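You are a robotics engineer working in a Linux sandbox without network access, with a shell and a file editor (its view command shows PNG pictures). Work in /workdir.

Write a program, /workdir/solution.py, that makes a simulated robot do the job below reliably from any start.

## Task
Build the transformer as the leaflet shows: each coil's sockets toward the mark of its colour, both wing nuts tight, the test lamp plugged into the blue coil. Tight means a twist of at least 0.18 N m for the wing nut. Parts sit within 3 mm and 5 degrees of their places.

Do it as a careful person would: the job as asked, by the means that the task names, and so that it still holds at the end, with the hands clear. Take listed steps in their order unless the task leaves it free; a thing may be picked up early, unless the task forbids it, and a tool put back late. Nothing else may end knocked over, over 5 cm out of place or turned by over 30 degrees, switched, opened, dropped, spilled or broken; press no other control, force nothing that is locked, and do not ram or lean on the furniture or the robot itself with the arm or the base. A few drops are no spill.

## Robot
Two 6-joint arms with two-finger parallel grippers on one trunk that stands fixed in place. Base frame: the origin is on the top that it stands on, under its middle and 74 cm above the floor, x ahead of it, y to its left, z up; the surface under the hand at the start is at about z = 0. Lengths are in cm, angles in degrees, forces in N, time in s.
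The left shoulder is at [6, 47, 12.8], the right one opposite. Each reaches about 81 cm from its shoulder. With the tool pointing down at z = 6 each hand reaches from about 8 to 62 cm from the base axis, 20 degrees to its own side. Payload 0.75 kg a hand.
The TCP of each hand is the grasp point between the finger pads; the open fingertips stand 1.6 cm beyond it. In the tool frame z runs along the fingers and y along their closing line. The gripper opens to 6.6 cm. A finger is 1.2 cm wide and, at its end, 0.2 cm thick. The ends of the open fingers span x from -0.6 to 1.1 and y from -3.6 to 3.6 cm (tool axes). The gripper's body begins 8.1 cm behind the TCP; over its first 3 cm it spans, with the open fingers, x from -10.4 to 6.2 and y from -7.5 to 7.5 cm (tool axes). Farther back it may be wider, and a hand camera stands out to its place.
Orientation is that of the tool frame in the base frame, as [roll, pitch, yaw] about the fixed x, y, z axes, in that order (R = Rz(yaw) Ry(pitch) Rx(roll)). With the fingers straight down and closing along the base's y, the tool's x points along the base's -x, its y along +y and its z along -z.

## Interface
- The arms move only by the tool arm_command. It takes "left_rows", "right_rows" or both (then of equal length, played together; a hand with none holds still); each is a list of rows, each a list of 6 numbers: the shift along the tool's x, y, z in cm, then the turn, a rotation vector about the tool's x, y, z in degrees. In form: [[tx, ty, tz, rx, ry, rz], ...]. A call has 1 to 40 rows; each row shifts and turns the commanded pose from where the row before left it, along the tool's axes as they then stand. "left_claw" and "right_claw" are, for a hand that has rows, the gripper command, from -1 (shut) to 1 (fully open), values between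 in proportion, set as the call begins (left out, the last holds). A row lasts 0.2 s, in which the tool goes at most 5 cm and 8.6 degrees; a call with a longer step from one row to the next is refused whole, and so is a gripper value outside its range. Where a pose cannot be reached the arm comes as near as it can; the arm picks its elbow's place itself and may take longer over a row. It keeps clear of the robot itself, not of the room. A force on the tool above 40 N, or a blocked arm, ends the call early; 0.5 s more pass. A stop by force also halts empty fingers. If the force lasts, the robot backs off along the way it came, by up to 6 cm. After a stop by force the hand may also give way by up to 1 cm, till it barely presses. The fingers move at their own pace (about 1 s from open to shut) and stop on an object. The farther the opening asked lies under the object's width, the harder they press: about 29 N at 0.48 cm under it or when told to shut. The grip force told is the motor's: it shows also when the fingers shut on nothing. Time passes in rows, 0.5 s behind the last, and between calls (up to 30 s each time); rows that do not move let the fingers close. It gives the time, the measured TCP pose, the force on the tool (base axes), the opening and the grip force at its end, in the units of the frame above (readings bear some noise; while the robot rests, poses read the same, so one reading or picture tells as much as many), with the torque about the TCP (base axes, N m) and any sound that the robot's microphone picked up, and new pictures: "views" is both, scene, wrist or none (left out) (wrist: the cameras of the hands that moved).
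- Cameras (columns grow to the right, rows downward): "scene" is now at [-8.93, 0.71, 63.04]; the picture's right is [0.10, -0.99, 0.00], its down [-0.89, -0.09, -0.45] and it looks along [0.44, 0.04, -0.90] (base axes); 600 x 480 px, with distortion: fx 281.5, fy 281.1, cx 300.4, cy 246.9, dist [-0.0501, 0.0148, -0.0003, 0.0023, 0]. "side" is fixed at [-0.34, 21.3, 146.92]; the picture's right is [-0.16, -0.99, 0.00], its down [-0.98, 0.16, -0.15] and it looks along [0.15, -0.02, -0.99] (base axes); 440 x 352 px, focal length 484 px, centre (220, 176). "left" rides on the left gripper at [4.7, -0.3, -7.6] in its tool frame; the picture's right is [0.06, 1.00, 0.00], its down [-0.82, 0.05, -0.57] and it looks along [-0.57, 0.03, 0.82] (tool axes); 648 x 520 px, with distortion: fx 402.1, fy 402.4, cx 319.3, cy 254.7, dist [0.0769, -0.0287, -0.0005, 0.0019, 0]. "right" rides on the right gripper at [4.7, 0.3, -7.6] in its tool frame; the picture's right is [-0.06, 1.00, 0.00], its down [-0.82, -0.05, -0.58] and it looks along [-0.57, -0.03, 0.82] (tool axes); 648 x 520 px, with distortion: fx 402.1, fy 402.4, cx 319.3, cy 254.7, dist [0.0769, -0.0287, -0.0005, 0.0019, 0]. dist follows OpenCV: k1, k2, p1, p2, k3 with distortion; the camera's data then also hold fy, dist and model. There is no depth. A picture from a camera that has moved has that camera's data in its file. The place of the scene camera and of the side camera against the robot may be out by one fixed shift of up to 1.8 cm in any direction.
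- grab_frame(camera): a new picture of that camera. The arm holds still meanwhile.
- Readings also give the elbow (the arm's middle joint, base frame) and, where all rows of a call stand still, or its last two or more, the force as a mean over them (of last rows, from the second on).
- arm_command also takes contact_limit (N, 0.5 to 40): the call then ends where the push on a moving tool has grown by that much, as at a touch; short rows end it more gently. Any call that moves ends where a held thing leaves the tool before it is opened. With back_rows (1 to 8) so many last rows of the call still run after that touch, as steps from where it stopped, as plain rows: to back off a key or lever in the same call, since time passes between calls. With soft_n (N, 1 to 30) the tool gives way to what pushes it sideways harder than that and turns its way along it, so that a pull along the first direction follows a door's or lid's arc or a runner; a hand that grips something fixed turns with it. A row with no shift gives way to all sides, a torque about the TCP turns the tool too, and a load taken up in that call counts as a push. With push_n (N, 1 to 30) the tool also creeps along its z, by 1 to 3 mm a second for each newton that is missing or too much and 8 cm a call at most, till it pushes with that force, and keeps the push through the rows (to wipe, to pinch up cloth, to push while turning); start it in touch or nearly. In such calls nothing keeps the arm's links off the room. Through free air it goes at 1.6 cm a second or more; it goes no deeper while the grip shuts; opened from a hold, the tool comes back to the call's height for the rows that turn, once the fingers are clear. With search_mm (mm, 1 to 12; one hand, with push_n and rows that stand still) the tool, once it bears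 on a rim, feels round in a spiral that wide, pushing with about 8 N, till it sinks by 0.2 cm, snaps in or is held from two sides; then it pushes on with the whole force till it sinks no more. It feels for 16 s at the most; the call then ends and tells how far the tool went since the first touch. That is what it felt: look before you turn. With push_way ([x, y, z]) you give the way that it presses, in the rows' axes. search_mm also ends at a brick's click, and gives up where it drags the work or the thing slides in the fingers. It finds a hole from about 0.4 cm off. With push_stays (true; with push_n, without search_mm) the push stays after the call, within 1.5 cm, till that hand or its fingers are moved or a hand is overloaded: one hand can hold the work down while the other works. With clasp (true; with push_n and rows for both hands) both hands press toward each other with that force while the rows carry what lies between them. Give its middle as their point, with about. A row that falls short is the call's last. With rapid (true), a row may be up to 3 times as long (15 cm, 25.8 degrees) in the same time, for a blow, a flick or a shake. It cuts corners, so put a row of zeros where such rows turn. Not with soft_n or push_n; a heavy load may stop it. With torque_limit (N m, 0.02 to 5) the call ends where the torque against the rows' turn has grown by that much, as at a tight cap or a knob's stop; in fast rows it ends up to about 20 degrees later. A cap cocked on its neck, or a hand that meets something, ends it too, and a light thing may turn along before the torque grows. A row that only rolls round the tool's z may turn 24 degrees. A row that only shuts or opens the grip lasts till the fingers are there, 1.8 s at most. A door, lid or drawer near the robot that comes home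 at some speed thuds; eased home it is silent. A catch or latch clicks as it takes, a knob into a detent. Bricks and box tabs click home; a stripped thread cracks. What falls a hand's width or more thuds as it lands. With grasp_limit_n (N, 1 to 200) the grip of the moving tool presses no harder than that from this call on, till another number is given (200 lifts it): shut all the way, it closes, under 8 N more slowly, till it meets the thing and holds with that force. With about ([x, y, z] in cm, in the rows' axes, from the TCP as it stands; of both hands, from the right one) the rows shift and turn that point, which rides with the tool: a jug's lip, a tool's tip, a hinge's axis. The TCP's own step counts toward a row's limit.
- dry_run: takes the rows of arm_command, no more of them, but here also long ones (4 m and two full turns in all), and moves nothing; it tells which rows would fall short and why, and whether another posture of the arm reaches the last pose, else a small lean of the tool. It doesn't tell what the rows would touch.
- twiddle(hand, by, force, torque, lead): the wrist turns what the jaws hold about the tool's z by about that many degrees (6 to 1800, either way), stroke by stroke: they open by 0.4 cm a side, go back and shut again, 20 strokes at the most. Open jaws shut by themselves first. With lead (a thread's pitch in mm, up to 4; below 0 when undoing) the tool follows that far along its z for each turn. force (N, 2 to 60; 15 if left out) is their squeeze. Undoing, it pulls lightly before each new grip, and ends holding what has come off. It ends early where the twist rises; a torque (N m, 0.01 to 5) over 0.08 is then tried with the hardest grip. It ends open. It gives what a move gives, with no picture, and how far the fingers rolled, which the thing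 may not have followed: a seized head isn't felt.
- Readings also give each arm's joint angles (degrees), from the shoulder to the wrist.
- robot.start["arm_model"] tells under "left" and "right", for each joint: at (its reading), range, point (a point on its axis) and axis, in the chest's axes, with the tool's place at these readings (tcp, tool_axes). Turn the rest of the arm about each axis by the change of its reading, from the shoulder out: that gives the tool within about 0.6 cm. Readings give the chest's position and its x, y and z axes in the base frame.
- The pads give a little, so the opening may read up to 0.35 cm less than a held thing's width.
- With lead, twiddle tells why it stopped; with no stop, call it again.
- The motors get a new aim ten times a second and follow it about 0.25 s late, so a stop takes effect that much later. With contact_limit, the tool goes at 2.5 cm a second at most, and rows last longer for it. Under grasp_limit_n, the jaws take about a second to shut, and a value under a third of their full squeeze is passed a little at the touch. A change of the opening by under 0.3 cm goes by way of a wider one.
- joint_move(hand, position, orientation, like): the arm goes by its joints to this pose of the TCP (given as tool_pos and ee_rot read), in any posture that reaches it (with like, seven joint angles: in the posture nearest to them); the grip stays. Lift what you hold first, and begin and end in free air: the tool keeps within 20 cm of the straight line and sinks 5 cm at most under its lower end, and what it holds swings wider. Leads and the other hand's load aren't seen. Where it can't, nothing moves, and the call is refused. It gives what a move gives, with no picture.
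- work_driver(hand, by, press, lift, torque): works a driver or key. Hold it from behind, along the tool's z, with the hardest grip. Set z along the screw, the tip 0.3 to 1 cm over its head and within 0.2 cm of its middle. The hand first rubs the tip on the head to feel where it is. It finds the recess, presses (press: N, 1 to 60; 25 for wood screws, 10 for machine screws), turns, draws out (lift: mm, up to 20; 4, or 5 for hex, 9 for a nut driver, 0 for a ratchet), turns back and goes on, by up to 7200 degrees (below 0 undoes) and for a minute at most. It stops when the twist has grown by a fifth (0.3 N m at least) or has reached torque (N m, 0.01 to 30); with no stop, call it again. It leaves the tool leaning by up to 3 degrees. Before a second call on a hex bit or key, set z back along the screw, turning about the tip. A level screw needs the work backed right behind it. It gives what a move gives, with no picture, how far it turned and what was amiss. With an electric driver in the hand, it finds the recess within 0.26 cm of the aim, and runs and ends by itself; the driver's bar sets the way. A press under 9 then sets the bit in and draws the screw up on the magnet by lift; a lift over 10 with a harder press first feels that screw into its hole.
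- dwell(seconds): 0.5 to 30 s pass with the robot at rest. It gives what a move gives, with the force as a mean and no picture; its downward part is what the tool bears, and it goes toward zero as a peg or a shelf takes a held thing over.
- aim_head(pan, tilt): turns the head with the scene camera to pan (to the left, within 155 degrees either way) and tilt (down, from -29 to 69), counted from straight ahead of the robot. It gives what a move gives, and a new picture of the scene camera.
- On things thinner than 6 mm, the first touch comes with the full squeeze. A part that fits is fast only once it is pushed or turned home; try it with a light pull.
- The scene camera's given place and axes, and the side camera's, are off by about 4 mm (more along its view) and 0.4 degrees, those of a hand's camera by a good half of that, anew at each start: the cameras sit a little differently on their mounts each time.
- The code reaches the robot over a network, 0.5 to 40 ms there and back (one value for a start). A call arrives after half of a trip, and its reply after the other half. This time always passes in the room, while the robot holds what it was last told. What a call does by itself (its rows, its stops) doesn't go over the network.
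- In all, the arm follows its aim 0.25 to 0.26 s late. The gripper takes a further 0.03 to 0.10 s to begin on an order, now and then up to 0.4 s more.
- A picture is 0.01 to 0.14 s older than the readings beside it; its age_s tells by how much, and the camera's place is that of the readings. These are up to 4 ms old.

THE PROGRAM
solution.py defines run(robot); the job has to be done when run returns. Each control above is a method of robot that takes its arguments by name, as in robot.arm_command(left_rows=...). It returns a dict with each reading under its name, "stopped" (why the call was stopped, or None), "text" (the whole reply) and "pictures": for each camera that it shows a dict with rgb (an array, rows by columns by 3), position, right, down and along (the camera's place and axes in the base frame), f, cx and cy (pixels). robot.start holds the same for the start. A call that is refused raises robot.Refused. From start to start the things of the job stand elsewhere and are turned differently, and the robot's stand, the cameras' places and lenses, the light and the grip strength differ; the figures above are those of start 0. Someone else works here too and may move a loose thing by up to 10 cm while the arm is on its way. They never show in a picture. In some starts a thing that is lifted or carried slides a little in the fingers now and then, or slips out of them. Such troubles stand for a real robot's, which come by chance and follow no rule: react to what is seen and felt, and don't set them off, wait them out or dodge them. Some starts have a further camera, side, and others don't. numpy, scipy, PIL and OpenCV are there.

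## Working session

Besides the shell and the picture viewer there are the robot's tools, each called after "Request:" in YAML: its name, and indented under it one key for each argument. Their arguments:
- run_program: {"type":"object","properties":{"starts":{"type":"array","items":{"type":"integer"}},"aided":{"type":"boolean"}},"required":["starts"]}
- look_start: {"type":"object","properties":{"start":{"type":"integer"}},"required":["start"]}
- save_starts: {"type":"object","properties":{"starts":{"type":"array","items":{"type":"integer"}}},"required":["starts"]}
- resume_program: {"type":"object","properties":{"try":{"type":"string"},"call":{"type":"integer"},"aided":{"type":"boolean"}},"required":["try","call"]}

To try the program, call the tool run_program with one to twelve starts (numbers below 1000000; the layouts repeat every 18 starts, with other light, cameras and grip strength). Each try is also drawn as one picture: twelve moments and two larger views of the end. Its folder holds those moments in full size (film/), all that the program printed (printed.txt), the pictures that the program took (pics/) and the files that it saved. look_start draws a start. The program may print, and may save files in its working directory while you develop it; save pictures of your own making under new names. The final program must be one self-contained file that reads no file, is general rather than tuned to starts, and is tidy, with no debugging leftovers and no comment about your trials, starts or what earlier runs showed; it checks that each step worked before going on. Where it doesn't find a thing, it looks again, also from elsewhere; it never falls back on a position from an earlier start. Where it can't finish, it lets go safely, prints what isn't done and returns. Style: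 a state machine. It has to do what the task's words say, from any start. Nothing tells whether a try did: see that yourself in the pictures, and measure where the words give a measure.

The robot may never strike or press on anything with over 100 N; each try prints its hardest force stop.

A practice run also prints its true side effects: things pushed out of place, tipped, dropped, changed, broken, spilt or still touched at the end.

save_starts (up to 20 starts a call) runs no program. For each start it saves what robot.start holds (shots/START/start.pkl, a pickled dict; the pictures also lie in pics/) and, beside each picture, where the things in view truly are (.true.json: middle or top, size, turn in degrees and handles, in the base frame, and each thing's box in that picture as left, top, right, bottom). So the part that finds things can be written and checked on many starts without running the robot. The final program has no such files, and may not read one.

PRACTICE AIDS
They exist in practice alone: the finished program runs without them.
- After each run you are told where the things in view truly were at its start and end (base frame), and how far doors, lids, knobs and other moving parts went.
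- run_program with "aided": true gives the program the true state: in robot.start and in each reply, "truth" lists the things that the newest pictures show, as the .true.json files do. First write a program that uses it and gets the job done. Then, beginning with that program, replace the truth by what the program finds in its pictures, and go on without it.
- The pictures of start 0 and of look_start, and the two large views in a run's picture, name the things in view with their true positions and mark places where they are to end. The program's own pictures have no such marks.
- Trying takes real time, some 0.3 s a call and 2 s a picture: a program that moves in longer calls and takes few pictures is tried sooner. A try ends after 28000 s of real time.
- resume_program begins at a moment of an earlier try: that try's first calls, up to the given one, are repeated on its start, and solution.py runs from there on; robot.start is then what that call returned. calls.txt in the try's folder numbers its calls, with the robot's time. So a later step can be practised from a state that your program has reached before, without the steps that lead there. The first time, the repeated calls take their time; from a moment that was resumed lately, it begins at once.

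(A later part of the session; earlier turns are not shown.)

```bash
cd /workdir && ls -la . src dev runs && wc -l src/*.py dev/*.py && cat src/00_head.py src/10_shapes.py
```

```text
.:
total 212
drwxr-xr-x  8 agent agent   4096 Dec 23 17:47 .
drwxr-xr-x 22 root  root    4096 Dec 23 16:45 ..
drwxr-xr-x  2 agent agent   4096 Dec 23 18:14 dev
drwxr-xr-x  2 agent agent   4096 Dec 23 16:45 pics
drwxr-xr-x 13 agent agent   4096 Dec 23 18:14 runs
drwxr-xr-x 20 agent agent   4096 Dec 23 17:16 shots
-rw-r--r--  1 agent agent 182468 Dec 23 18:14 solution.py
drwxr-xr-x  2 agent agent   4096 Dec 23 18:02 src
drwxr-xr-x  3 agent agent   4096 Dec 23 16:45 start0

dev:
total 136
drwxr-xr-x 2 agent agent  4096 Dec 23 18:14 .
drwxr-xr-x 8 agent agent  4096 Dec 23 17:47 ..
-rw-r--r-- 1 agent agent  1759 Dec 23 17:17 base.py
-rw-r--r-- 1 agent agent 22245 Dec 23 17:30 cal.pkl
-rw-r--r-- 1 agent agent  2268 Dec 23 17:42 calfing.py
-rw-r--r-- 1 agent agent  3269 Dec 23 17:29 calib.py
-rw-r--r-- 1 agent agent   892 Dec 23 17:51 dbg.py
-rw-r--r-- 1 agent agent  1279 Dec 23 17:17 e1.py
-rw-r--r-- 1 agent agent  2672 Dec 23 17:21 e2.py
-rw-r--r-- 1 agent agent   843 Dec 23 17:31 e3.py
-rw-r--r-- 1 agent agent  2063 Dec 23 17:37 e4.py
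-rw-r--r-- 1 agent agent  1482 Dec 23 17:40 e5.py
-rw-r--r-- 1 agent agent  6023 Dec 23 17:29 fit0.py
-rw-r--r-- 1 agent agent  6674 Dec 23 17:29 geo.py
-rw-r--r-- 1 agent agent  2911 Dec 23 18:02 harness.py
-rw-r--r-- 1 agent agent   659 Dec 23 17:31 kin0.py
-rw-r--r-- 1 agent agent   416 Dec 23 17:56 ld.py
-rw-r--r-- 1 agent agent   432 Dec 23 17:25 lg.py
-rw-r--r-- 1 agent agent   677 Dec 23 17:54 mk.py
-rw-r--r-- 1 agent agent   715 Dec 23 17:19 mont.py
-rwxr-xr-x 1 agent agent   156 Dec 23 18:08 p.sh
-rw-r--r-- 1 agent agent  3380 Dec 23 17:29 shapes0.py
-rw-r--r-- 1 agent agent   878 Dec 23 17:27 view0.py
-rw-r--r-- 1 agent agent  2475 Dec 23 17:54 x1.py
-rw-r--r-- 1 agent agent  2142 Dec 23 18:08 x2.py
-rw-r--r-- 1 agent agent   703 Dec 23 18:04 x3.py
-rw-r--r-- 1 agent agent  1733 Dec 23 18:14 x4.py

runs:
total 52
drwxr-xr-x 13 agent agent 4096 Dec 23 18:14 .
drwxr-xr-x  8 agent agent 4096 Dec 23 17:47 ..
drwxr-xr-x  4 agent agent 4096 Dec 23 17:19 002_start2
drwxr-xr-x  4 agent agent 4096 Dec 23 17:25 003_start4
drwxr-xr-x  4 agent agent 4096 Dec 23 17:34 004_start5
drwxr-xr-x  4 agent agent 4096 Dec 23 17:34 004_start6
drwxr-xr-x  4 agent agent 4096 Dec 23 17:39 005_start5
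drwxr-xr-x  4 agent agent 4096 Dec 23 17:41 006_start5
drwxr-xr-x  4 agent agent 4096 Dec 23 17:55 007_start2
drwxr-xr-x  4 agent agent 4096 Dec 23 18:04 008_start2
drwxr-xr-x  4 agent agent 4096 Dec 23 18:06 009_start2
drwxr-xr-x  4 agent agent 4096 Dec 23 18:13 010_start2
drwxr-xr-x  4 agent agent 4096 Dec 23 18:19 011_start2

src:
total 76
drwxr-xr-x 2 agent agent  4096 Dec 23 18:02 .
drwxr-xr-x 8 agent agent  4096 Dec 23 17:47 ..
-rw-r--r-- 1 agent agent  2570 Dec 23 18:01 00_head.py
-rw-r--r-- 1 agent agent 11368 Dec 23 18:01 10_shapes.py
-rw-r--r-- 1 agent agent  6831 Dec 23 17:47 20_view.py
-rw-r--r-- 1 agent agent 14882 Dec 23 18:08 30_belief.py
-rw-r--r-- 1 agent agent  9944 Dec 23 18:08 40_arm.py
-rw-r--r-- 1 agent agent  5512 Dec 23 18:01 50_plan.py
-rw-r--r-- 1 agent agent  4781 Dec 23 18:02 60_hand.py
   104 src/00_head.py
   251 src/10_shapes.py
   115 src/20_view.py
   289 src/30_belief.py
   195 src/40_arm.py
   100 src/50_plan.py
    99 src/60_hand.py
    31 dev/base.py
    40 dev/calfing.py
    48 dev/calib.py
    13 dev/dbg.py
    26 dev/e1.py
    50 dev/e2.py
    16 dev/e3.py
    34 dev/e4.py
    24 dev/e5.py
    97 dev/fit0.py
   154 dev/geo.py
    48 dev/harness.py
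    12 dev/kin0.py
     6 dev/ld.py
    10 dev/lg.py
    11 dev/mk.py
    12 dev/mont.py
    65 dev/shapes0.py
    15 dev/view0.py
    31 dev/x1.py
    24 dev/x2.py
    13 dev/x3.py
    23 dev/x4.py
  1956 total
"""Builds the demountable transformer: core, coils, yoke, clamp bar, wing nuts, test lamp.

Every part has an edge model. Each picture is fitted with these models and refines one common estimate
of the parts' poses, the cameras' mounts and the arms' errors. A state machine picks each part, checks
it in the hand, sets it in by small felt steps and checks its seat. Units: cm, degrees, N.
"""
import collections
import itertools

import cv2
import numpy as np
from scipy.spatial.transform import Rotation

# ------------------------------------------------------------------------------------------ geometry

X, Y, Z = np.eye(3)
DOWN = np.diag([-1.0, 1.0, -1.0])
CORNERS = np.array(list(itertools.product((0, 1), repeat=3)))


def rot(axis, degrees=1.0):
    return cv2.Rodrigues(np.radians(np.asarray(axis, float) * degrees))[0]


def rotvec(R):
    return Rotation.from_matrix(R).as_rotvec(degrees=True)


def pose(p=(0, 0, 0), R=np.eye(3)):
    T = np.eye(4)
    T[:3, :3], T[:3, 3] = R, p
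    return T


def turned(yaw):
    return pose(R=rot(Z, yaw))


def inv(T):
    return pose(-T[:3, :3].T @ T[:3, 3], T[:3, :3].T)


def apply(T, points):
    return np.asarray(points, float) @ T[:3, :3].T + T[:3, 3]


def norm(v):
    return np.linalg.norm(v, axis=-1)


def unit(v):
    return v / np.maximum(norm(v), 1e-9)[..., None]


def wrap(degrees, period=360):
    return (degrees + period / 2) % period - period / 2


def yaw_of(T):
    return np.degrees(np.arctan2(T[1, 0] - T[0, 1], T[0, 0] + T[1, 1]))


def tilt_of(T):
    return np.degrees(np.arccos(np.clip(T[2, 2], -1, 1)))


def nudged(T, step):
    """T shifted by step[:3] and turned about its own origin by step[3:], both in the outer axes."""
    return pose(T[:3, 3] + step[:3], rot(step[3:]) @ T[:3, :3])


def gap(A, B):
    """The step that takes pose B to pose A."""
    return np.r_[A[:3, 3] - B[:3, 3], rotvec(A[:3, :3] @ B[:3, :3].T)]


def shifted(T, shift):
    return pose(T[:3, 3] + shift, T[:3, :3])


def raised(T, height):
    return shifted(T, height * Z)


def lever(offset):
    """Maps a step of a rigid body about one point to the same step about a point that far off."""
    x, y, z = np.radians(offset)
    M = np.eye(6)
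    M[:3, 3:] = [[0, z, -y], [-z, 0, x], [y, -x, 0]]
    return M


def both(R):
    """Turns both halves of a step."""
    M = np.zeros((6, 6))
    M[:3, :3] = M[3:, 3:] = R[:3, :3]
    return M


def spread(shift, turn):
    """Standard deviations of a step, from one number or three for each half."""
    return np.r_[np.ones(3) * shift, np.ones(3) * turn]


# -------------------------------------------------------------------------------------------- models

CONVEX, CONCAVE, FLANK = range(3)
RED, BLUE, DARK, BRIGHT = range(4)


class Shape:
    """A thing as short pieces of its edges, spots of its colour, and the boxes that it fills."""

    def __init__(self, spacing=0.45, symmetric=True):
        self.spacing, self.symmetric = spacing, symmetric
        self.pieces, self.spots, self.boxes = [], [], []

    def piece(self, point, along, face1, face2, bevel=0.0, weight=1.0, sign=0, kind=CONVEX):
        self.pieces.append(np.r_[point, along, face1, face2, bevel, weight, sign, kind])

    def line(self, a, b, face1, face2, bevel=0.0, weight=1.0, sign=0, kind=CONVEX):
        length = norm(b - a)
        count, margin = max(1, round(length / self.spacing)), min(0.3, (0.1 + bevel) / length)
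        for t in margin + (1 - 2 * margin) * (np.arange(count) + 0.5) / count:
            self.piece(a + t * (b - a), (b - a) / length, face1, face2, bevel, weight, sign, kind)

    def solid(self, lo, hi):
        self.boxes.append([np.minimum(lo, hi), np.maximum(lo, hi)])

    def prism(self, outline, axis, start, end, bevel=0.04, weight=1.0, foot=0.5):
        """A counterclockwise outline drawn out along an axis; foot weighs the edges that it stands on."""
        w, u, v = np.roll(np.eye(3), -axis, 0)
        corners = [a * u + b * v for a, b in outline]
        following = corners[1:] + corners[:1]
        sides = [unit(np.cross(q - p, w)) for p, q in zip(corners, following)]
        for i, (p, q) in enumerate(zip(corners, following)):
            for level, cap in ((start, -w), (end, w)):
                low = min(cap[2], sides[i][2]) < -0.5
                self.line(p + level * w, q + level * w, sides[i], cap, bevel, weight * (foot if low else 1))
            ridge = (p + start * w, p + end * w, sides[i - 1], sides[i])
            if np.cross(sides[i - 1], sides[i]) @ w > 0:
                self.line(*ridge, bevel, weight)
            else:
                self.line(*ridge, 0, 0.3 * weight, kind=CONCAVE)

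    def block(self, lo, hi, bevel=0.04, weight=1.0, foot=0.5):
        self.solid(lo, hi)
        (x0, y0, z0), (x1, y1, z1) = self.boxes[-1]
        self.prism([(x0, y0), (x1, y0), (x1, y1), (x0, y1)], 2, z0, z1, bevel, weight, foot)

    def patch(self, centre, u, v, weight=1.0, sign=0):
        """A flat rectangle with half sides u and v; sign is 1 if it is darker than its ground, -1 if lighter."""
        corners = np.array(centre) + [-u - v, u - v, u + v, v - u]
        face = unit(np.cross(u, v))
        for a, b in zip(corners, np.roll(corners, -1, 0)):
            self.line(a, b, face, face, 0, weight, sign)

    def ring(self, centre, radius, sign=0, weight=1.0, count=12, face=Z, rim=False):
        """A level circle: a drawn one or a hole, or the rim of a cylinder."""
        for angle in np.arange(count) * 2 * np.pi / count:
            out = np.array([np.cos(angle), np.sin(angle), 0])
            self.piece(centre + radius * out, np.cross(face, out), face, out if rim else face, 0, weight, sign)

    def rod(self, y, z0, z1, r0, r1=None, spacing=None):
        """The two flanks of an upright cylinder or cone."""
        r1 = r1 or r0
        count = max(1, round((z1 - z0) / (spacing or self.spacing)))
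        for t, way in itertools.product((np.arange(count) + 0.5) / count, (1, -1)):
            self.piece([0, y, z0 + t * (z1 - z0)], way * Z, way * (r1 - r0) / (z1 - z0) * X, Z,
                       r0 + t * (r1 - r0), kind=FLANK)
        r = 0.85 * min(r0, r1)
        self.solid([-r, y - r, z0], [r, y + r, z1])

    def paint(self, colour, xs, ys, z):
        self.spots += [[x, y, z, colour] for x in xs for y in ys]

    def done(self):
        self.pieces, self.spots = np.array(self.pieces), np.array(self.spots, float).reshape(-1, 4)
        self.boxes = np.array(self.boxes, float).reshape(-1, 2, 3)
        self.points = self.pieces[:, :3]
        self.lo, self.hi = self.boxes[:, 0].min(0), self.boxes[:, 1].max(0)
        self.middle, self.radius = (self.lo + self.hi) / 2, norm(self.points[:, :2]).max()
        self.frame = frame_points(self.boxes)
        return self

    def edges(self, eye):
        """Rows of point, direction, weight and sign for the edge pieces that an eye can see."""
        point, along, face1, face2 = (self.pieces[:, i:i + 3] for i in (0, 3, 6, 9))
        bevel, weight, sign, kind = self.pieces[:, 12:].T
        view = unit(eye - point)
        less, more = np.sort([(face1 * view).sum(1), (face2 * view).sum(1)], 0)
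        across, outward = unit(np.cross(along, view)), face1 + face2
        skyline, flank = less < 0.03, kind == FLANK
        bulge = np.where(skyline[:, None], across * np.sign((across * outward).sum(1))[:, None], unit(outward))
        point = point + bevel[:, None] * np.where(flank[:, None], across, bulge - outward)
        along = np.where(flank[:, None], unit(along + across * face1[:, :1]), along)
        crease = ~flank & ~skyline & ((face1 * face2).sum(1) < 0.9)
        weight = weight * np.where(crease, np.where(bevel > 0.12, 0.1, 0.5), 1)
        shown = flank | np.where(kind == CONCAVE, less > 0.1, more > 0.12)
        shown &= (np.abs((along * view).sum(1)) < 0.97) & (weight > 0)
        rows = np.c_[point, along, weight, sign][shown]
        return rows[~hidden(self.boxes, eye, rows[:, :3])]


def hidden(boxes, eye, points, margin=-0.03):
    """Which points lie behind the boxes for an eye."""
    ray = (points - eye + 1e-9)[:, None]
    t0, t1 = (boxes[:, 0] - margin - eye) / ray, (boxes[:, 1] + margin - eye) / ray
    enter, leave = np.minimum(t0, t1).max(2), np.maximum(t0, t1).min(2)
    return ((enter < leave) & (leave > 0) & (enter < 1 - 0.1 / norm(ray))).any(1)


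def distance(boxes, points):
    """How far the nearest of the points is from the boxes; below zero inside one."""
    outside = np.maximum(boxes[:, 0] - points[:, None], points[:, None] - boxes[:, 1])
    return (norm(np.maximum(outside, 0)) + np.minimum(outside.max(2), 0)).min(initial=99.0)


def frame_points(boxes, spacing=1.0):
    """Points along the boxes' edges."""
    found = []
    for (lo, hi), axis in itertools.product(boxes, range(3)):
        ticks = [np.linspace(a, b, 2 + (i == axis) * int((b - a) / spacing)) for i, (a, b) in enumerate(zip(lo, hi))]
        found += itertools.product(*ticks)
    return np.unique(found, axis=0)


# The kit's measures. A part's origin is under its middle; built in, its x points away from the marks.
BOARD_TOP, PLATE_TOP = 1.0, 2.8
LIMB, POST, MARK = 3.7, 7.8, np.array([-6.65, 3.7, 0])
CORE_HEIGHT, BAR_LEVEL, BAR_THICKNESS, STUD_TOP = 6.6, 8.6, 0.8, 10.6
SOCKETS = np.array([-4.19, 0, 1.7])
LAMP_PINS = 1.35


def board_shape():
    s = Shape(1.2)
    s.block([-13, -30, -1], [13, 30, 0], 0.15, 0.3, 0.3)
    s.patch([0, 0, 0], 12.61 * X, 29.61 * Y, 0.7, 1)
    return s.done()


def stand_shape():
    s = Shape(0.7, symmetric=False)
    s.block([-7.5, -10, -1.5], [5, 10, 0], 0.3, 0.5, 0)
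    s.spacing = 0.45
    for k in (1, -1):
        s.block([-2.18, k * 4.77, 0], [2.18, k * 6.38, 1.99], 0.08, 1, 0.3)
        s.block([k * 1.07, -4.85, 0], [k * 1.62, 4.85, 0.74], 0.05, 0.7, 0.3)
        s.rod(k * POST, 0.3, 8.56, 0.515)
        s.rod(k * POST, 8.56, STUD_TOP - 0.15, 0.29, spacing=0.3)
        s.ring([0, k * POST, 8.56], 0.515, weight=0.5, rim=True)
        s.ring([0, k * POST, STUD_TOP + 0.02], 0.22, weight=0.5, count=8, rim=True)
        s.patch(MARK * [1, k, 1], 0.755 * X, 2.505 * Y, 2)
    return s.done()


def core_shape():
    s, h = Shape(), CORE_HEIGHT
    s.prism([(-4.7, 0), (4.7, 0), (4.7, h), (2.7, h), (2.7, 1.98), (-2.7, 1.98), (-2.7, h), (-4.7, h)], 0, -1, 1)
    s.solid([-1, -4.7, 0], [1, 4.7, 2])
    for k in (1, -1):
        s.solid([-1, k * LIMB - 1, 0], [1, k * LIMB + 1, h])
        s.rod(k * LIMB, h, h + 0.35, 0.245, spacing=0.15)
    return s.done()


def coil_shape(colour):
    s = Shape(symmetric=False)
    s.block([-2.6, -2.6, 3.9], [2.6, 2.6, 4.19], foot=0)
    s.block([-2.6, -2.6, 0], [2.6, 2.6, 0.3], weight=0.3, foot=1)
    s.solid([-2.4, -2.4, 0], [2.4, 2.4, 4.1])
    s.patch([0, 0, 4.19], 1.075 * X, 1.075 * Y, 1, 1)
    s.block([-5.29, -2.19, 0], [-2.4, 2.19, 1.7], 0.08)
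    s.patch([-5.29, 0, 0.79], -1.81 * Y, 0.565 * Z, 1, -1)
    for k in (1, -1):
        s.ring(SOCKETS + k * 0.95 * Y, 0.2, 1)
        s.ring(SOCKETS + k * 0.95 * Y, 0.37, -1)
    s.paint(colour, (-1.8, 1.8), (-1.8, 0, 1.8), 4.2)
    s.paint(colour, (-4.8,), (-1.7, 0, 1.7), 1.7)
    return s.done()


def yoke_shape():
    s = Shape()
    s.block([-1, -4.7, 0], [1, 4.7, 2])
    for k in (1, -1):
        s.ring([0, k * LIMB, 2], 0.295, 1, 1.5)
    return s.done()


def bar_shape():
    s = Shape(0.6)
    s.block([-1, -9, 0], [1, 9, BAR_THICKNESS])
    for k in (1, -1):
        s.ring([0, k * POST, BAR_THICKNESS], 0.355, 1, 1.5)
    s.paint(DARK, (0,), np.linspace(-8, 8, 9), BAR_THICKNESS)
    return s.done()


def nut_shape():
    s = Shape(0.3)
    s.rod(0, 0, 1.1, 0.8, 0.63)
    s.ring([0, 0, 0], 0.8, weight=0.3, count=16, face=-Z, rim=True)
    s.ring([0, 0, 1.1], 0.63, weight=0.7, count=16, rim=True)
    s.ring([0, 0, 1.1], 0.31, 1, 2)
    for k in (1, -1):
        s.block([-0.15, k * 0.65, 0.38], [0.15, k * 1.68, 1.97], 0.08, foot=1)
    s.paint(BRIGHT, (0,), (-1.4, -0.9, 0.9, 1.4), 2)
    return s.done()


def lamp_shape():
    s = Shape(0.35)
    s.block([-0.87, -1.8, 0], [0.87, 1.8, 1.75], 0.15, foot=1)
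    s.rod(0, 1.75, 2.2, 0.45, spacing=0.2)
    s.solid([-0.5, -0.5, 1.75], [0.5, 0.5, 3.5])
    s.paint(BRIGHT, (-0.4, 0.4), (-1.3, -0.8, 0.8, 1.3), 1.75)
    return s.done()


SHAPES = {"stand": stand_shape(), "board": board_shape(), "red coil": coil_shape(RED),
          "blue coil": coil_shape(BLUE), "clamp bar": bar_shape(), "core": core_shape(), "yoke": yoke_shape(),
          "lamp": lamp_shape(), "first nut": nut_shape(), "second nut": nut_shape()}


def finger_outline(width, side):
    """A finger's outline as the hand's camera sees it, in the tool frame: down the back, up the front."""
    corners = np.array([[-3.03, 0.79, -6.45], [-0.138, 0, 1.617], [0.863, 0, 1.617], [0.863, 0.15, 1.617],
                        [1.775, 2.189, -3.0]])
    return (corners + width / 2 * Y) * [1, side, 1]


def finger_edges(width):
    """Edge rows (as Shape.edges gives them) of both fingers."""
    rows = []
    for side in (1, -1):
        top, back, front, outer, base = finger_outline(width, side)
        for a, b, count in ((top, back, 18), (back, front, 6), (outer, (outer + base) / 2, 12)):
            for t in np.linspace(0.15, 0.88, count):
                rows.append(np.r_[a + t * (b - a), -side * unit(b - a), 1, 1])
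    return np.array(rows)


def hand_boxes(width):
    """The room that a hand takes up, in the tool frame."""
    boxes = [[[-3.5, -7.5, -20], [3.5, 7.5, -8.1]], [[-10.4, -2.5, -14], [-3.5, 2.5, -8.1]],
             [[3.5, -1.5, -12], [6.2, 1.5, -7.3]]]
    for z0, z1, x0, x1, thick in ((0.8, 1.6, -0.45, 1.05, 0.5), (0, 0.8, -0.7, 1.2, 0.9), (-2, 0, -1.45, 1.6, 1.75),
                                  (-4.5, -2, -2.3, 2.1, 2.4), (-8.1, -4.5, -3.3, 3.0, 2.6)):
        boxes += [[[x0, width / 2, z0], [x1, width / 2 + thick, z1]],
                  [[x0, -width / 2 - thick, z0], [x1, -width / 2, z1]]]
    return np.array(boxes)
```

```bash
cd /workdir && cat src/20_view.py src/30_belief.py
```

```text
# ------------------------------------------------------------------------------------------ pictures

class View:
    """One picture with its camera's model. Points are in the camera's frame."""

    def __init__(self, camera, picture):
        self.camera, self.image = camera, np.asarray(picture["rgb"]).astype(np.float32)
        u, _, v = np.linalg.svd(np.array([picture["right"], picture["down"], picture["along"]], float).T)
        self.told = pose(picture["position"], u @ v)
        self.focal = np.array([picture["f"], picture.get("fy", picture["f"])])
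        self.centre = np.array([picture["cx"], picture["cy"]])
        self.dist = np.array(picture.get("dist", np.zeros(5)), float)
        self.size = np.array(self.image.shape[1::-1])
        self.covered = np.zeros(self.image.shape[:2], np.uint8)
        self.cache = {}

    def pixel(self, points):
        flat = np.clip(points[..., :2] / np.maximum(points[..., 2:], 0.3), -1.8, 1.8)
        (x, y), (k1, k2, p1, p2, k3) = np.moveaxis(flat, -1, 0), self.dist
        r = np.minimum(x * x + y * y, 2.0)
        gain = 1 + r * (k1 + r * (k2 + r * k3))
        bent = [x * gain + 2 * p1 * x * y + p2 * (r + 2 * x * x), y * gain + p1 * (r + 2 * y * y) + 2 * p2 * x * y]
        return np.stack(bent, -1) * self.focal + self.centre

    def project(self, T, rows):
        """Pixels and picture normals of a thing's edge rows, and the pixels' change with a step of its pose T."""
        points = apply(T, rows[:, :3])
        pixels = self.pixel(points)
        along = unit(self.pixel(points + 0.01 * rows[:, 3:6] @ T[:3, :3].T) - pixels)
        depth = np.maximum(points[:, 2:], 0.3)
        slope = np.zeros((len(rows), 2, 3))
        slope[:, [0, 1], [0, 1]] = self.focal / depth
        slope[:, :, 2] = -self.focal * points[:, :2] / depth ** 2
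        swing = np.radians(np.cross((points - T[:3, 3])[:, None], slope))
        return pixels, along[:, ::-1] * [-1, 1], np.concatenate([slope, swing], 2)

    def shows(self, points, fingers=False):
        """Which points fall into the picture and aren't behind the camera's own fingers."""
        pixels = self.pixel(points)
        inside = (points[:, 2] > 2) & (pixels > 4).all(1) & (pixels < self.size - 5).all(1)
        if not fingers:
            inside[inside] = self.at(self.covered, pixels[inside]) == 0
        return inside

    def at(self, layer, pixels, *which):
        column, row = np.moveaxis(np.clip(pixels + 0.5, 0, self.size - 1).astype(np.int32), -1, 0)
        return layer[(*which, row, column)]

    def cover_fingers(self, mount, width):
        self.covered[:] = 0
        for side in (1, -1):
            corners = apply(inv(mount), finger_outline(width, side))
            outline = self.pixel(np.concatenate([np.linspace(a, b, 8) for a, b in zip(corners, corners[1:])]))
            far = outline[-1] + 8 * (outline[-1] - outline[-3])
            outline = np.r_[outline, [far, [far[0], 2000], [outline[0, 0], 2000]]]
            cv2.fillPoly(self.covered, [np.round(outline).astype(np.int32)], 1)
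        self.covered = cv2.dilate(self.covered, np.ones((11, 11), np.uint8))
        self.cache = {}

    def nearest_edges(self, pixels, normals, signs, sigma):
        """For each pixel: offset of the likeliest edge along its normal, trust in it, and how well it fits."""
        reach = int(2.5 * np.max(sigma) + 3)
        offsets, taps = np.arange(-reach, reach + 1), np.linspace(-2.4, 2.4, 4)
        grid = (pixels[:, None, None] + offsets[:, None, None] * normals[:, None, None]
                + taps[:, None] * (normals[:, ::-1] * [1, -1])[:, None, None])
        colours = cv2.remap(self.image, grid.reshape(len(pixels), -1, 2).astype(np.float32), None,
                            cv2.INTER_LINEAR, borderMode=cv2.BORDER_REPLICATE)
        colours = colours.reshape(*grid.shape[:3], 3).mean(2)
        change = (colours[:, 2:] - colours[:, :-2]) / 2
        strength = np.sqrt((change ** 2).mean(2)) * (signs[:, None] * change.sum(2) >= 0)
        before, here, after = strength[:, :-2], strength[:, 1:-1], strength[:, 2:]
        peak = (here > before) & (here >= after)
        place = offsets[2:-2] + peak * 0.5 * (before - after) / np.minimum(before - 2 * here + after, -1e-6)
        contrast = (here / (1.2 + 0.025 * colours[:, 2:-2].mean(2))) ** 2
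        merit = peak * contrast / (1 + contrast) * np.sqrt(here / np.maximum(here.max(1, keepdims=True), 1e-6))
        merit *= np.exp(-0.5 * (place / np.reshape(sigma, (-1, 1))) ** 2)
        best = np.arange(len(pixels)), merit.argmax(1)
        return place[best], merit[best] / (merit.sum(1) + 0.1), merit[best]

    def layers(self, blur):
        """Pictures of edge strength in eight directions, then of the four colours, for coarse searches."""
        if blur not in self.cache:
            smooth = cv2.GaussianBlur(self.image, (0, 0), 0.7)
            grey = smooth.mean(2)
            dx, dy = (cv2.Sobel(smooth, -1, i, 1 - i) / 8 for i in (1, 0))
            xx, xy, yy = (dx * dx).mean(2), (dx * dy).mean(2), (dy * dy).mean(2)
            layers = []
            for angle in np.arange(8) * np.pi / 8:
                c, s = np.float32([np.cos(angle), np.sin(angle)])
                across = np.maximum(c * c * xx + 2 * c * s * xy + s * s * yy, 0)
                excess = np.maximum(np.sqrt(across) - 2 * np.sqrt(np.maximum(xx + yy - across, 0)), 0)
                contrast = (excess / (1.5 + 0.03 * grey)) ** 2 * (self.covered == 0)
                layer = cv2.dilate(contrast / (1 + contrast), np.ones((2 * blur + 1,) * 2, np.uint8))
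                layer = cv2.GaussianBlur(layer, (0, 0), blur)
                layers.append(layer - 0.6 * cv2.blur(layer, (12 * blur + 1,) * 2))
            red, green, blue = np.moveaxis(smooth, 2, 0)
            ground = np.percentile(grey[self.covered == 0], 90) + 1
            for measure in ((red - np.maximum(green, blue)) / (red + 20) / 0.45,
                            (blue - np.maximum(red, green)) / (blue + 20) / 0.3,
                            (0.45 - grey / ground) / 0.15, (grey / ground - 0.55) / 0.25):
                layers.append(np.clip(measure, 0, 1))
            layers = np.array(layers, np.float32)
            layers[:, self.covered > 0] = layers[:, [0, -1]] = layers[:, :, [0, -1]] = 0.05
            self.cache[blur] = layers
        return self.cache[blur]

    def support(self, pixels, normals, weights, blur):
        """How much edge there is under each of many placings of the same edge pieces."""
        direction = np.round(np.arctan2(normals[:, 1], normals[:, 0]) * 8 / np.pi).astype(int) % 8
        return self.at(self.layers(blur), pixels, direction) @ weights / weights.sum()

    def colour(self, pixels, colours, blur):
        return self.at(self.layers(blur), pixels, 8 + np.asarray(colours, int)).mean(-1)


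# -------------------------------------------------------------------------------------------- belief

HANDS = ("left", "right")
JOINT_ERRORS = np.array([1.0, 0.8, 1.0, 2.0, 2.0, 3.0])
ARM_RESIDUE = spread(0.06, 0.15)
READING_NOISE = spread(0.012, 0.02)
PICTURE_ERROR = spread(0.012, 0.08)
FRESH = spread([0.4, 0.4, 0.02], [0.1, 0.1, 4])
FOUND = 0.5


class Belief:
    """One Gaussian estimate of the things' poses, the cameras' mounts and the errors of the arms' readings.

    Poses come with their change for a step of the whole estimate. A held thing is kept in its tool's frame.
    """

    def __init__(self, arms, mounts):
        self.arms, self.holder, self.known = arms, {}, set()
        self.value, sigmas = {"scene": np.zeros(6)}, [spread(1.0, 0.5)]
        for hand in HANDS:
            self.value.update({(hand, "joints"): np.zeros(6), (hand, "residue"): np.zeros(6),
                               (hand, "mount"): mounts[hand]})
            sigmas += [JOINT_ERRORS, ARM_RESIDUE, spread(0.25, 0.25)]
        self.value.update({name: np.eye(4) for name in SHAPES})
        self.slot = {key: slice(6 * i, 6 * i + 6) for i, key in enumerate(self.value)}
        self.cov = np.diag(np.r_[np.concatenate(sigmas), np.zeros(6 * len(SHAPES))] ** 2)
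        self.still = np.zeros(len(self.cov))

    def entry(self, key, step=None):
        change, value = np.zeros((6, len(self.cov))), self.value[key]
        change[:, self.slot[key]] = np.eye(6)
        if step is not None:
            value = value + step[self.slot[key]] if value.ndim == 1 else nudged(value, step[self.slot[key]])
        return value, change

    def shift(self, step):
        self.value = {key: self.entry(key, step)[0] for key in self.value}

    @staticmethod
    def chain(outer, inner):
        (A, dA), (B, dB) = outer, inner
        return A @ B, lever(A[:3, :3] @ B[:3, 3]) @ dA + both(A) @ dB

    @staticmethod
    def between(frame, thing):
        (A, dA), (B, dB) = frame, thing
        return inv(A) @ B, both(A).T @ (dB - lever(B[:3, 3] - A[:3, 3]) @ dA)

    def tool(self, hand, step=None):
        arm = self.arms[hand]
        (joints, d_joints), (residue, d_residue) = (self.entry((hand, k), step) for k in ("joints", "residue"))
        return nudged(arm.reading, arm.jacobian @ joints + residue), arm.jacobian @ d_joints + d_residue

    def reading_error(self, hand, jacobian):
        return jacobian @ self.value[hand, "joints"] + self.value[hand, "residue"]

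    def camera(self, view, step=None):
        if view.camera in HANDS:
            return self.chain(self.tool(view.camera, step), self.entry((view.camera, "mount"), step))
        error, change = self.entry("scene", step)
        return nudged(view.told, error), change

    def thing(self, name, step=None):
        if name in HANDS:
            return self.tool(name, step)
        own = self.entry(name, step)
        return self.chain(self.tool(self.holder[name], step), own) if name in self.holder else own

    def __getitem__(self, name):
        return self.thing(name)[0]

    def doubt(self, name, against):
        """Standard deviations of one thing's pose in another's frame."""
        change = self.between(self.thing(against), self.thing(name))[1]
        return np.sqrt(np.maximum(np.diag(change @ self.cov @ change.T), 0))

    def restate(self, key, value, change):
        """Makes an entry a function of the present estimate."""
        self.value[key] = value
        rows = change @ self.cov
        corner = rows @ change.T
        self.cov[self.slot[key]], self.cov[:, self.slot[key]] = rows, rows.T
        self.cov[self.slot[key], self.slot[key]] = corner

    def loosen(self, key, sigmas, axes=np.eye(6)):
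        self.cov[self.slot[key], self.slot[key]] += axes * np.square(sigmas) @ axes.T

    def suppose(self, name, T, sigmas):
        """Starts a lying thing's estimate afresh."""
        self.holder.pop(name, None)
        self.known.add(name)
        self.restate(name, T, np.zeros((6, len(self.cov))))
        self.loosen(name, sigmas)

    def forget(self, name):
        self.holder.pop(name, None)
        self.known.discard(name)

    def attach(self, name, hand):
        self.restate(name, *self.between(self.tool(hand), self.thing(name)))
        self.holder[name] = hand

    def detach(self, name):
        self.restate(name, *self.thing(name))
        del self.holder[name]

    def tell(self, change, error, sigmas):
        """Takes in a measurement: change @ step should equal error."""
        rows = change @ self.cov
        gain = np.linalg.solve(rows @ change.T + np.diag(np.square(sigmas)), rows).T
        self.shift(gain @ error)
        self.cov -= gain @ rows

    def moved(self, hand, step):
        """What the joints' errors don't explain is forgotten as the hand moves on."""
        kept = np.exp(-norm(step[:3]) / 15 - norm(step[3:]) / 90)
        value, change = self.entry((hand, "residue"))
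        self.restate((hand, "residue"), kept * value, kept * change)
        self.loosen((hand, "residue"), ARM_RESIDUE * np.sqrt(1 - kept ** 2) + READING_NOISE * step.any())

    def blockers(self, view, step=None):
        """Boxes and poses in the camera's frame of all that may hide something."""
        into = inv(self.camera(view, step)[0])
        found = {name: (SHAPES[name].boxes, into @ self.thing(name, step)[0]) for name in self.known - {"board"}}
        for hand in set(HANDS) - {view.camera}:
            found[hand] = hand_boxes(self.arms[hand].width) + [[-0.2], [0.2]], into @ self.tool(hand, step)[0]
        return found

    def visible(self, view, names, step=None):
        """The edge rows that the picture should show of each of these things."""
        blockers, camera, found = self.blockers(view, step), self.camera(view, step), {}
        for name in names:
            T = self.between(camera, self.thing(name, step))[0]
            rows = finger_edges(self.arms[name].width) if name in HANDS else SHAPES[name].edges(inv(T)[:3, 3])
            rows = rows[view.shows(apply(T, rows[:, :3]), fingers=name in HANDS)]
            for other, (boxes, B) in blockers.items():
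                if other != name and name not in HANDS and len(rows):
                    rows = rows[~hidden(boxes, inv(B)[:3, 3], apply(inv(B) @ T, rows[:, :3]))]
            if len(rows) >= 8:
                found[name] = rows
        return found

    def refine(self, view, names, step, sigmas):
        """Fits the things' edges from a first step on. Gives the step, its information, and each thing's fit."""
        information, fits, size = np.zeros_like(self.cov), {}, len(self.cov)
        for turn, sigma in enumerate(sigmas):
            if turn in (0, len(sigmas) - 2):
                edges = self.visible(view, names, step)
            information, pull, camera, fits = np.zeros((size, size)), np.zeros(size), self.camera(view, step), {}
            for name, rows in edges.items():
                T, change = self.between(camera, self.thing(name, step))
                pixels, normals, slopes = view.project(T, rows)
                offset, trust, merit = view.nearest_edges(pixels, normals, rows[:, 7], sigma)
                A, weight = np.einsum("ni,nij->nj", normals, slopes), rows[:, 6] * trust / sigma ** 2
                H = A.T @ (A * weight[:, None])
                damping = np.linalg.inv(np.eye(6) + H * PICTURE_ERROR ** 2)
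                information += change.T @ damping @ H @ change
                pull += change.T @ damping @ A.T @ (weight * offset)
                fits[name] = (merit @ rows[:, 6] / rows[:, 6].sum(), rows[:, 6].sum())
            step = self.cov @ np.linalg.solve(np.eye(size) + information @ self.cov, pull + information @ step)
        return step, information, fits

    def guesses(self, view, names, count):
        """First steps for a fit, from a coarse search over the ways in which the estimate may be wrong."""
        edges, camera = self.visible(view, names), self.camera(view)
        if not edges:
            return []
        parts = []
        for name, rows in edges.items():
            T, change = self.between(camera, self.thing(name))
            pixels, normals, slopes = view.project(T, rows)
            parts.append((pixels, normals, slopes @ change, rows[:, 6]))
        pixels, normals, slopes, weights = (np.concatenate(p) for p in zip(*parts))
        some = np.linspace(0, len(pixels) - 1, min(len(pixels), 240)).astype(int)
        values, vectors = np.linalg.eigh(self.cov)
        root = vectors * np.sqrt(np.maximum(values, 0))
        slopes = slopes[some].reshape(-1, len(self.cov))
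        _, sizes, ways = np.linalg.svd(slopes @ root / np.sqrt(len(some)), full_matrices=False)
        if sizes[0] < 1.5:
            return [self.still]
        blur = 3 if sizes[0] > 8 else 2
        axes = [np.arange(-(3 * s // (2 * blur)), 3 * s // (2 * blur) + 1) * 2 * blur / s for s in sizes[:4] + 1e-9]
        grid = np.stack(np.meshgrid(*axes), -1).reshape(-1, len(axes))
        grid = grid[np.argsort(norm(grid))][:min(60000, (norm(grid) < 3.2).sum())]
        basis = root @ ways[:len(axes)].T
        moves = np.float32(grid) @ np.float32(slopes @ basis).T
        score = view.support(np.float32(pixels[some]) + moves.reshape(len(grid), -1, 2), normals[some],
                             weights[some], blur) - 0.004 * norm(grid) ** 2
        found = [self.still]
        for _ in range(min(count, len(grid))):
            best = score.argmax()
            found.append(basis @ grid[best])
            score[norm((grid - grid[best]) * sizes[:len(axes)]) < 3 * blur] = -9
        return found

    def attempt(self, view, names, count=3):
        """The best fit of a group of things, as refine gives it."""
        def merit(result):
            step, _, fits = result
            oddness = step @ np.linalg.solve(self.cov + 1e-6 * np.eye(len(step)), step)
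            return sum((fit - 0.3) * weight for fit, weight in fits.values()) - 0.3 * oddness

        results = [self.refine(view, names, step, (4, 3, 2, 1.5, 1.2, 1, 1))
                   for step in self.guesses(view, names, count)]
        return max(results, key=merit, default=(self.still, None, {}))

    def absorb(self, view, names, count=3):
        """Takes in what the picture shows of those things of a group that fit. Gives each one's fit."""
        step, information, fits = self.attempt(view, names, count)
        good = [name for name in fits if fits[name][0] >= FOUND]
        if good:
            if len(good) < len(fits):
                step, information, better = self.refine(view, good, step, (2, 1.5, 1, 1))
                fits.update(better)
            self.shift(step)
            cov = self.cov @ np.linalg.inv(np.eye(len(step)) + information @ self.cov)
            self.cov = (cov + cov.T) / 2
        return fits

    def observe(self, view, unsure=()):
        """Fits a picture: first the things that lie where they did, then each unsure one by itself."""
        unsure = [name for name in unsure if name in self.known]
        fits = self.absorb(view, [name for name in SHAPES if name in self.known and name not in unsure])
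        for name in unsure:
            fits.update(self.absorb(view, [name], 5))
        return fits

    def search(self, view, name, level, centre, reach, count=6):
        """Likely poses, best first, of a thing that stands at this level within reach of a centre."""
        shape, into = SHAPES[name], inv(self.camera(view)[0])
        blur = 1 if view.camera == "scene" else 3
        grain = 1.6 * blur * norm(apply(into, [*centre, level])) / view.focal[0]
        cell = max(6.0, shape.radius / 2)
        ticks = np.arange(-cell / 2, cell / 2, grain)
        moves = np.array([[x, y, 0] for x in ticks for y in ticks])
        period = 180 if shape.symmetric else 360
        yaws = np.linspace(0, period, int(np.radians(period) * shape.radius / grain / 1.8) + 2)[:-1]
        layers, saved = view.layers(blur), view.layers(blur).copy()
        for other, (boxes, T) in self.blockers(view).items():
            for lo, hi in boxes if other not in (name, "stand") else ():
                corners = apply(T, list(itertools.product(*zip(lo - 0.15, hi + 0.15))))
                if corners[:, 2].min() > 1:
                    blank = np.zeros_like(view.covered)
                    cv2.fillConvexPoly(blank, cv2.convexHull(np.int32(view.pixel(corners))), 1)
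                    layers[:, blank > 0] = 0.05
        found = []
        for x, y in itertools.product(*(c + cell * np.arange(-round(r / cell), round(r / cell) + 1)
                                        for c, r in zip(centre, reach))):
            if not view.shows(apply(into, [[x, y, level]] + moves[::7])).any():
                continue
            for yaw in yaws:
                W = pose([x, y, level], rot(Z, yaw))
                rows = shape.edges(inv(into @ W)[:3, 3])
                rows = rows[::len(rows) // 90 + 1]
                spots = np.c_[shape.spots[:, :3], np.tile(X, (len(shape.spots), 1))]
                pixels, normals, slopes = view.project(into @ W, np.r_[rows[:, :6], spots])
                pixels = pixels + (moves @ into[:3, :3].T @ slopes[..., :3].reshape(-1, 3).T).reshape(len(moves), -1, 2)
                score = view.support(pixels[:, :len(rows)], normals[:len(rows)], rows[:, 6], blur)
                if len(spots):
                    score *= 0.3 + 0.7 * view.colour(pixels[:, len(rows):], shape.spots[:, 3], blur)
                found.append((score.max(), shifted(W, moves[score.argmax()])))
        layers[:] = saved
        best = []
        for score, T in sorted(found, key=lambda item: -item[0]):
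            if all(norm(apply(T, shape.points[::9]) - apply(B, shape.points[::9])).mean() > 3 * grain for _, B in best):
                best.append((score, T))
            if len(best) == count:
                break
        return best



    def discover(self, view, name, level, centre, reach):
        """Looks for a thing that isn't known. Keeps it and tells so if it is found."""
        shape, rated = SHAPES[name], []
        for score, T in self.search(view, name, level, centre, reach):
            self.suppose(name, T, FRESH)
            step, _, fits = self.refine(view, [name], self.still, (5, 4, 3, 2, 1.5, 1, 1) if view.camera in HANDS else (2, 1.5, 1, 1))
            fit, weight = fits.get(name, (0, 0))
            rated.append((score + fit, fit, self.thing(name, step)[0]))
            print("     cand", name, "%.2f %.2f %d" % (score, fit, weight), ps(rated[-1][2]))
        _, fit, T = max(rated, key=lambda item: item[0], default=(0, 0, None))
        if fit >= FOUND:
            self.suppose(name, T, spread([1, 1, 0.02], [0.1, 0.1, 4]))
            if self.absorb(view, [name], 0).get(name, (0, 0))[0] >= FOUND:
                return True
        self.forget(name)
        return False
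```

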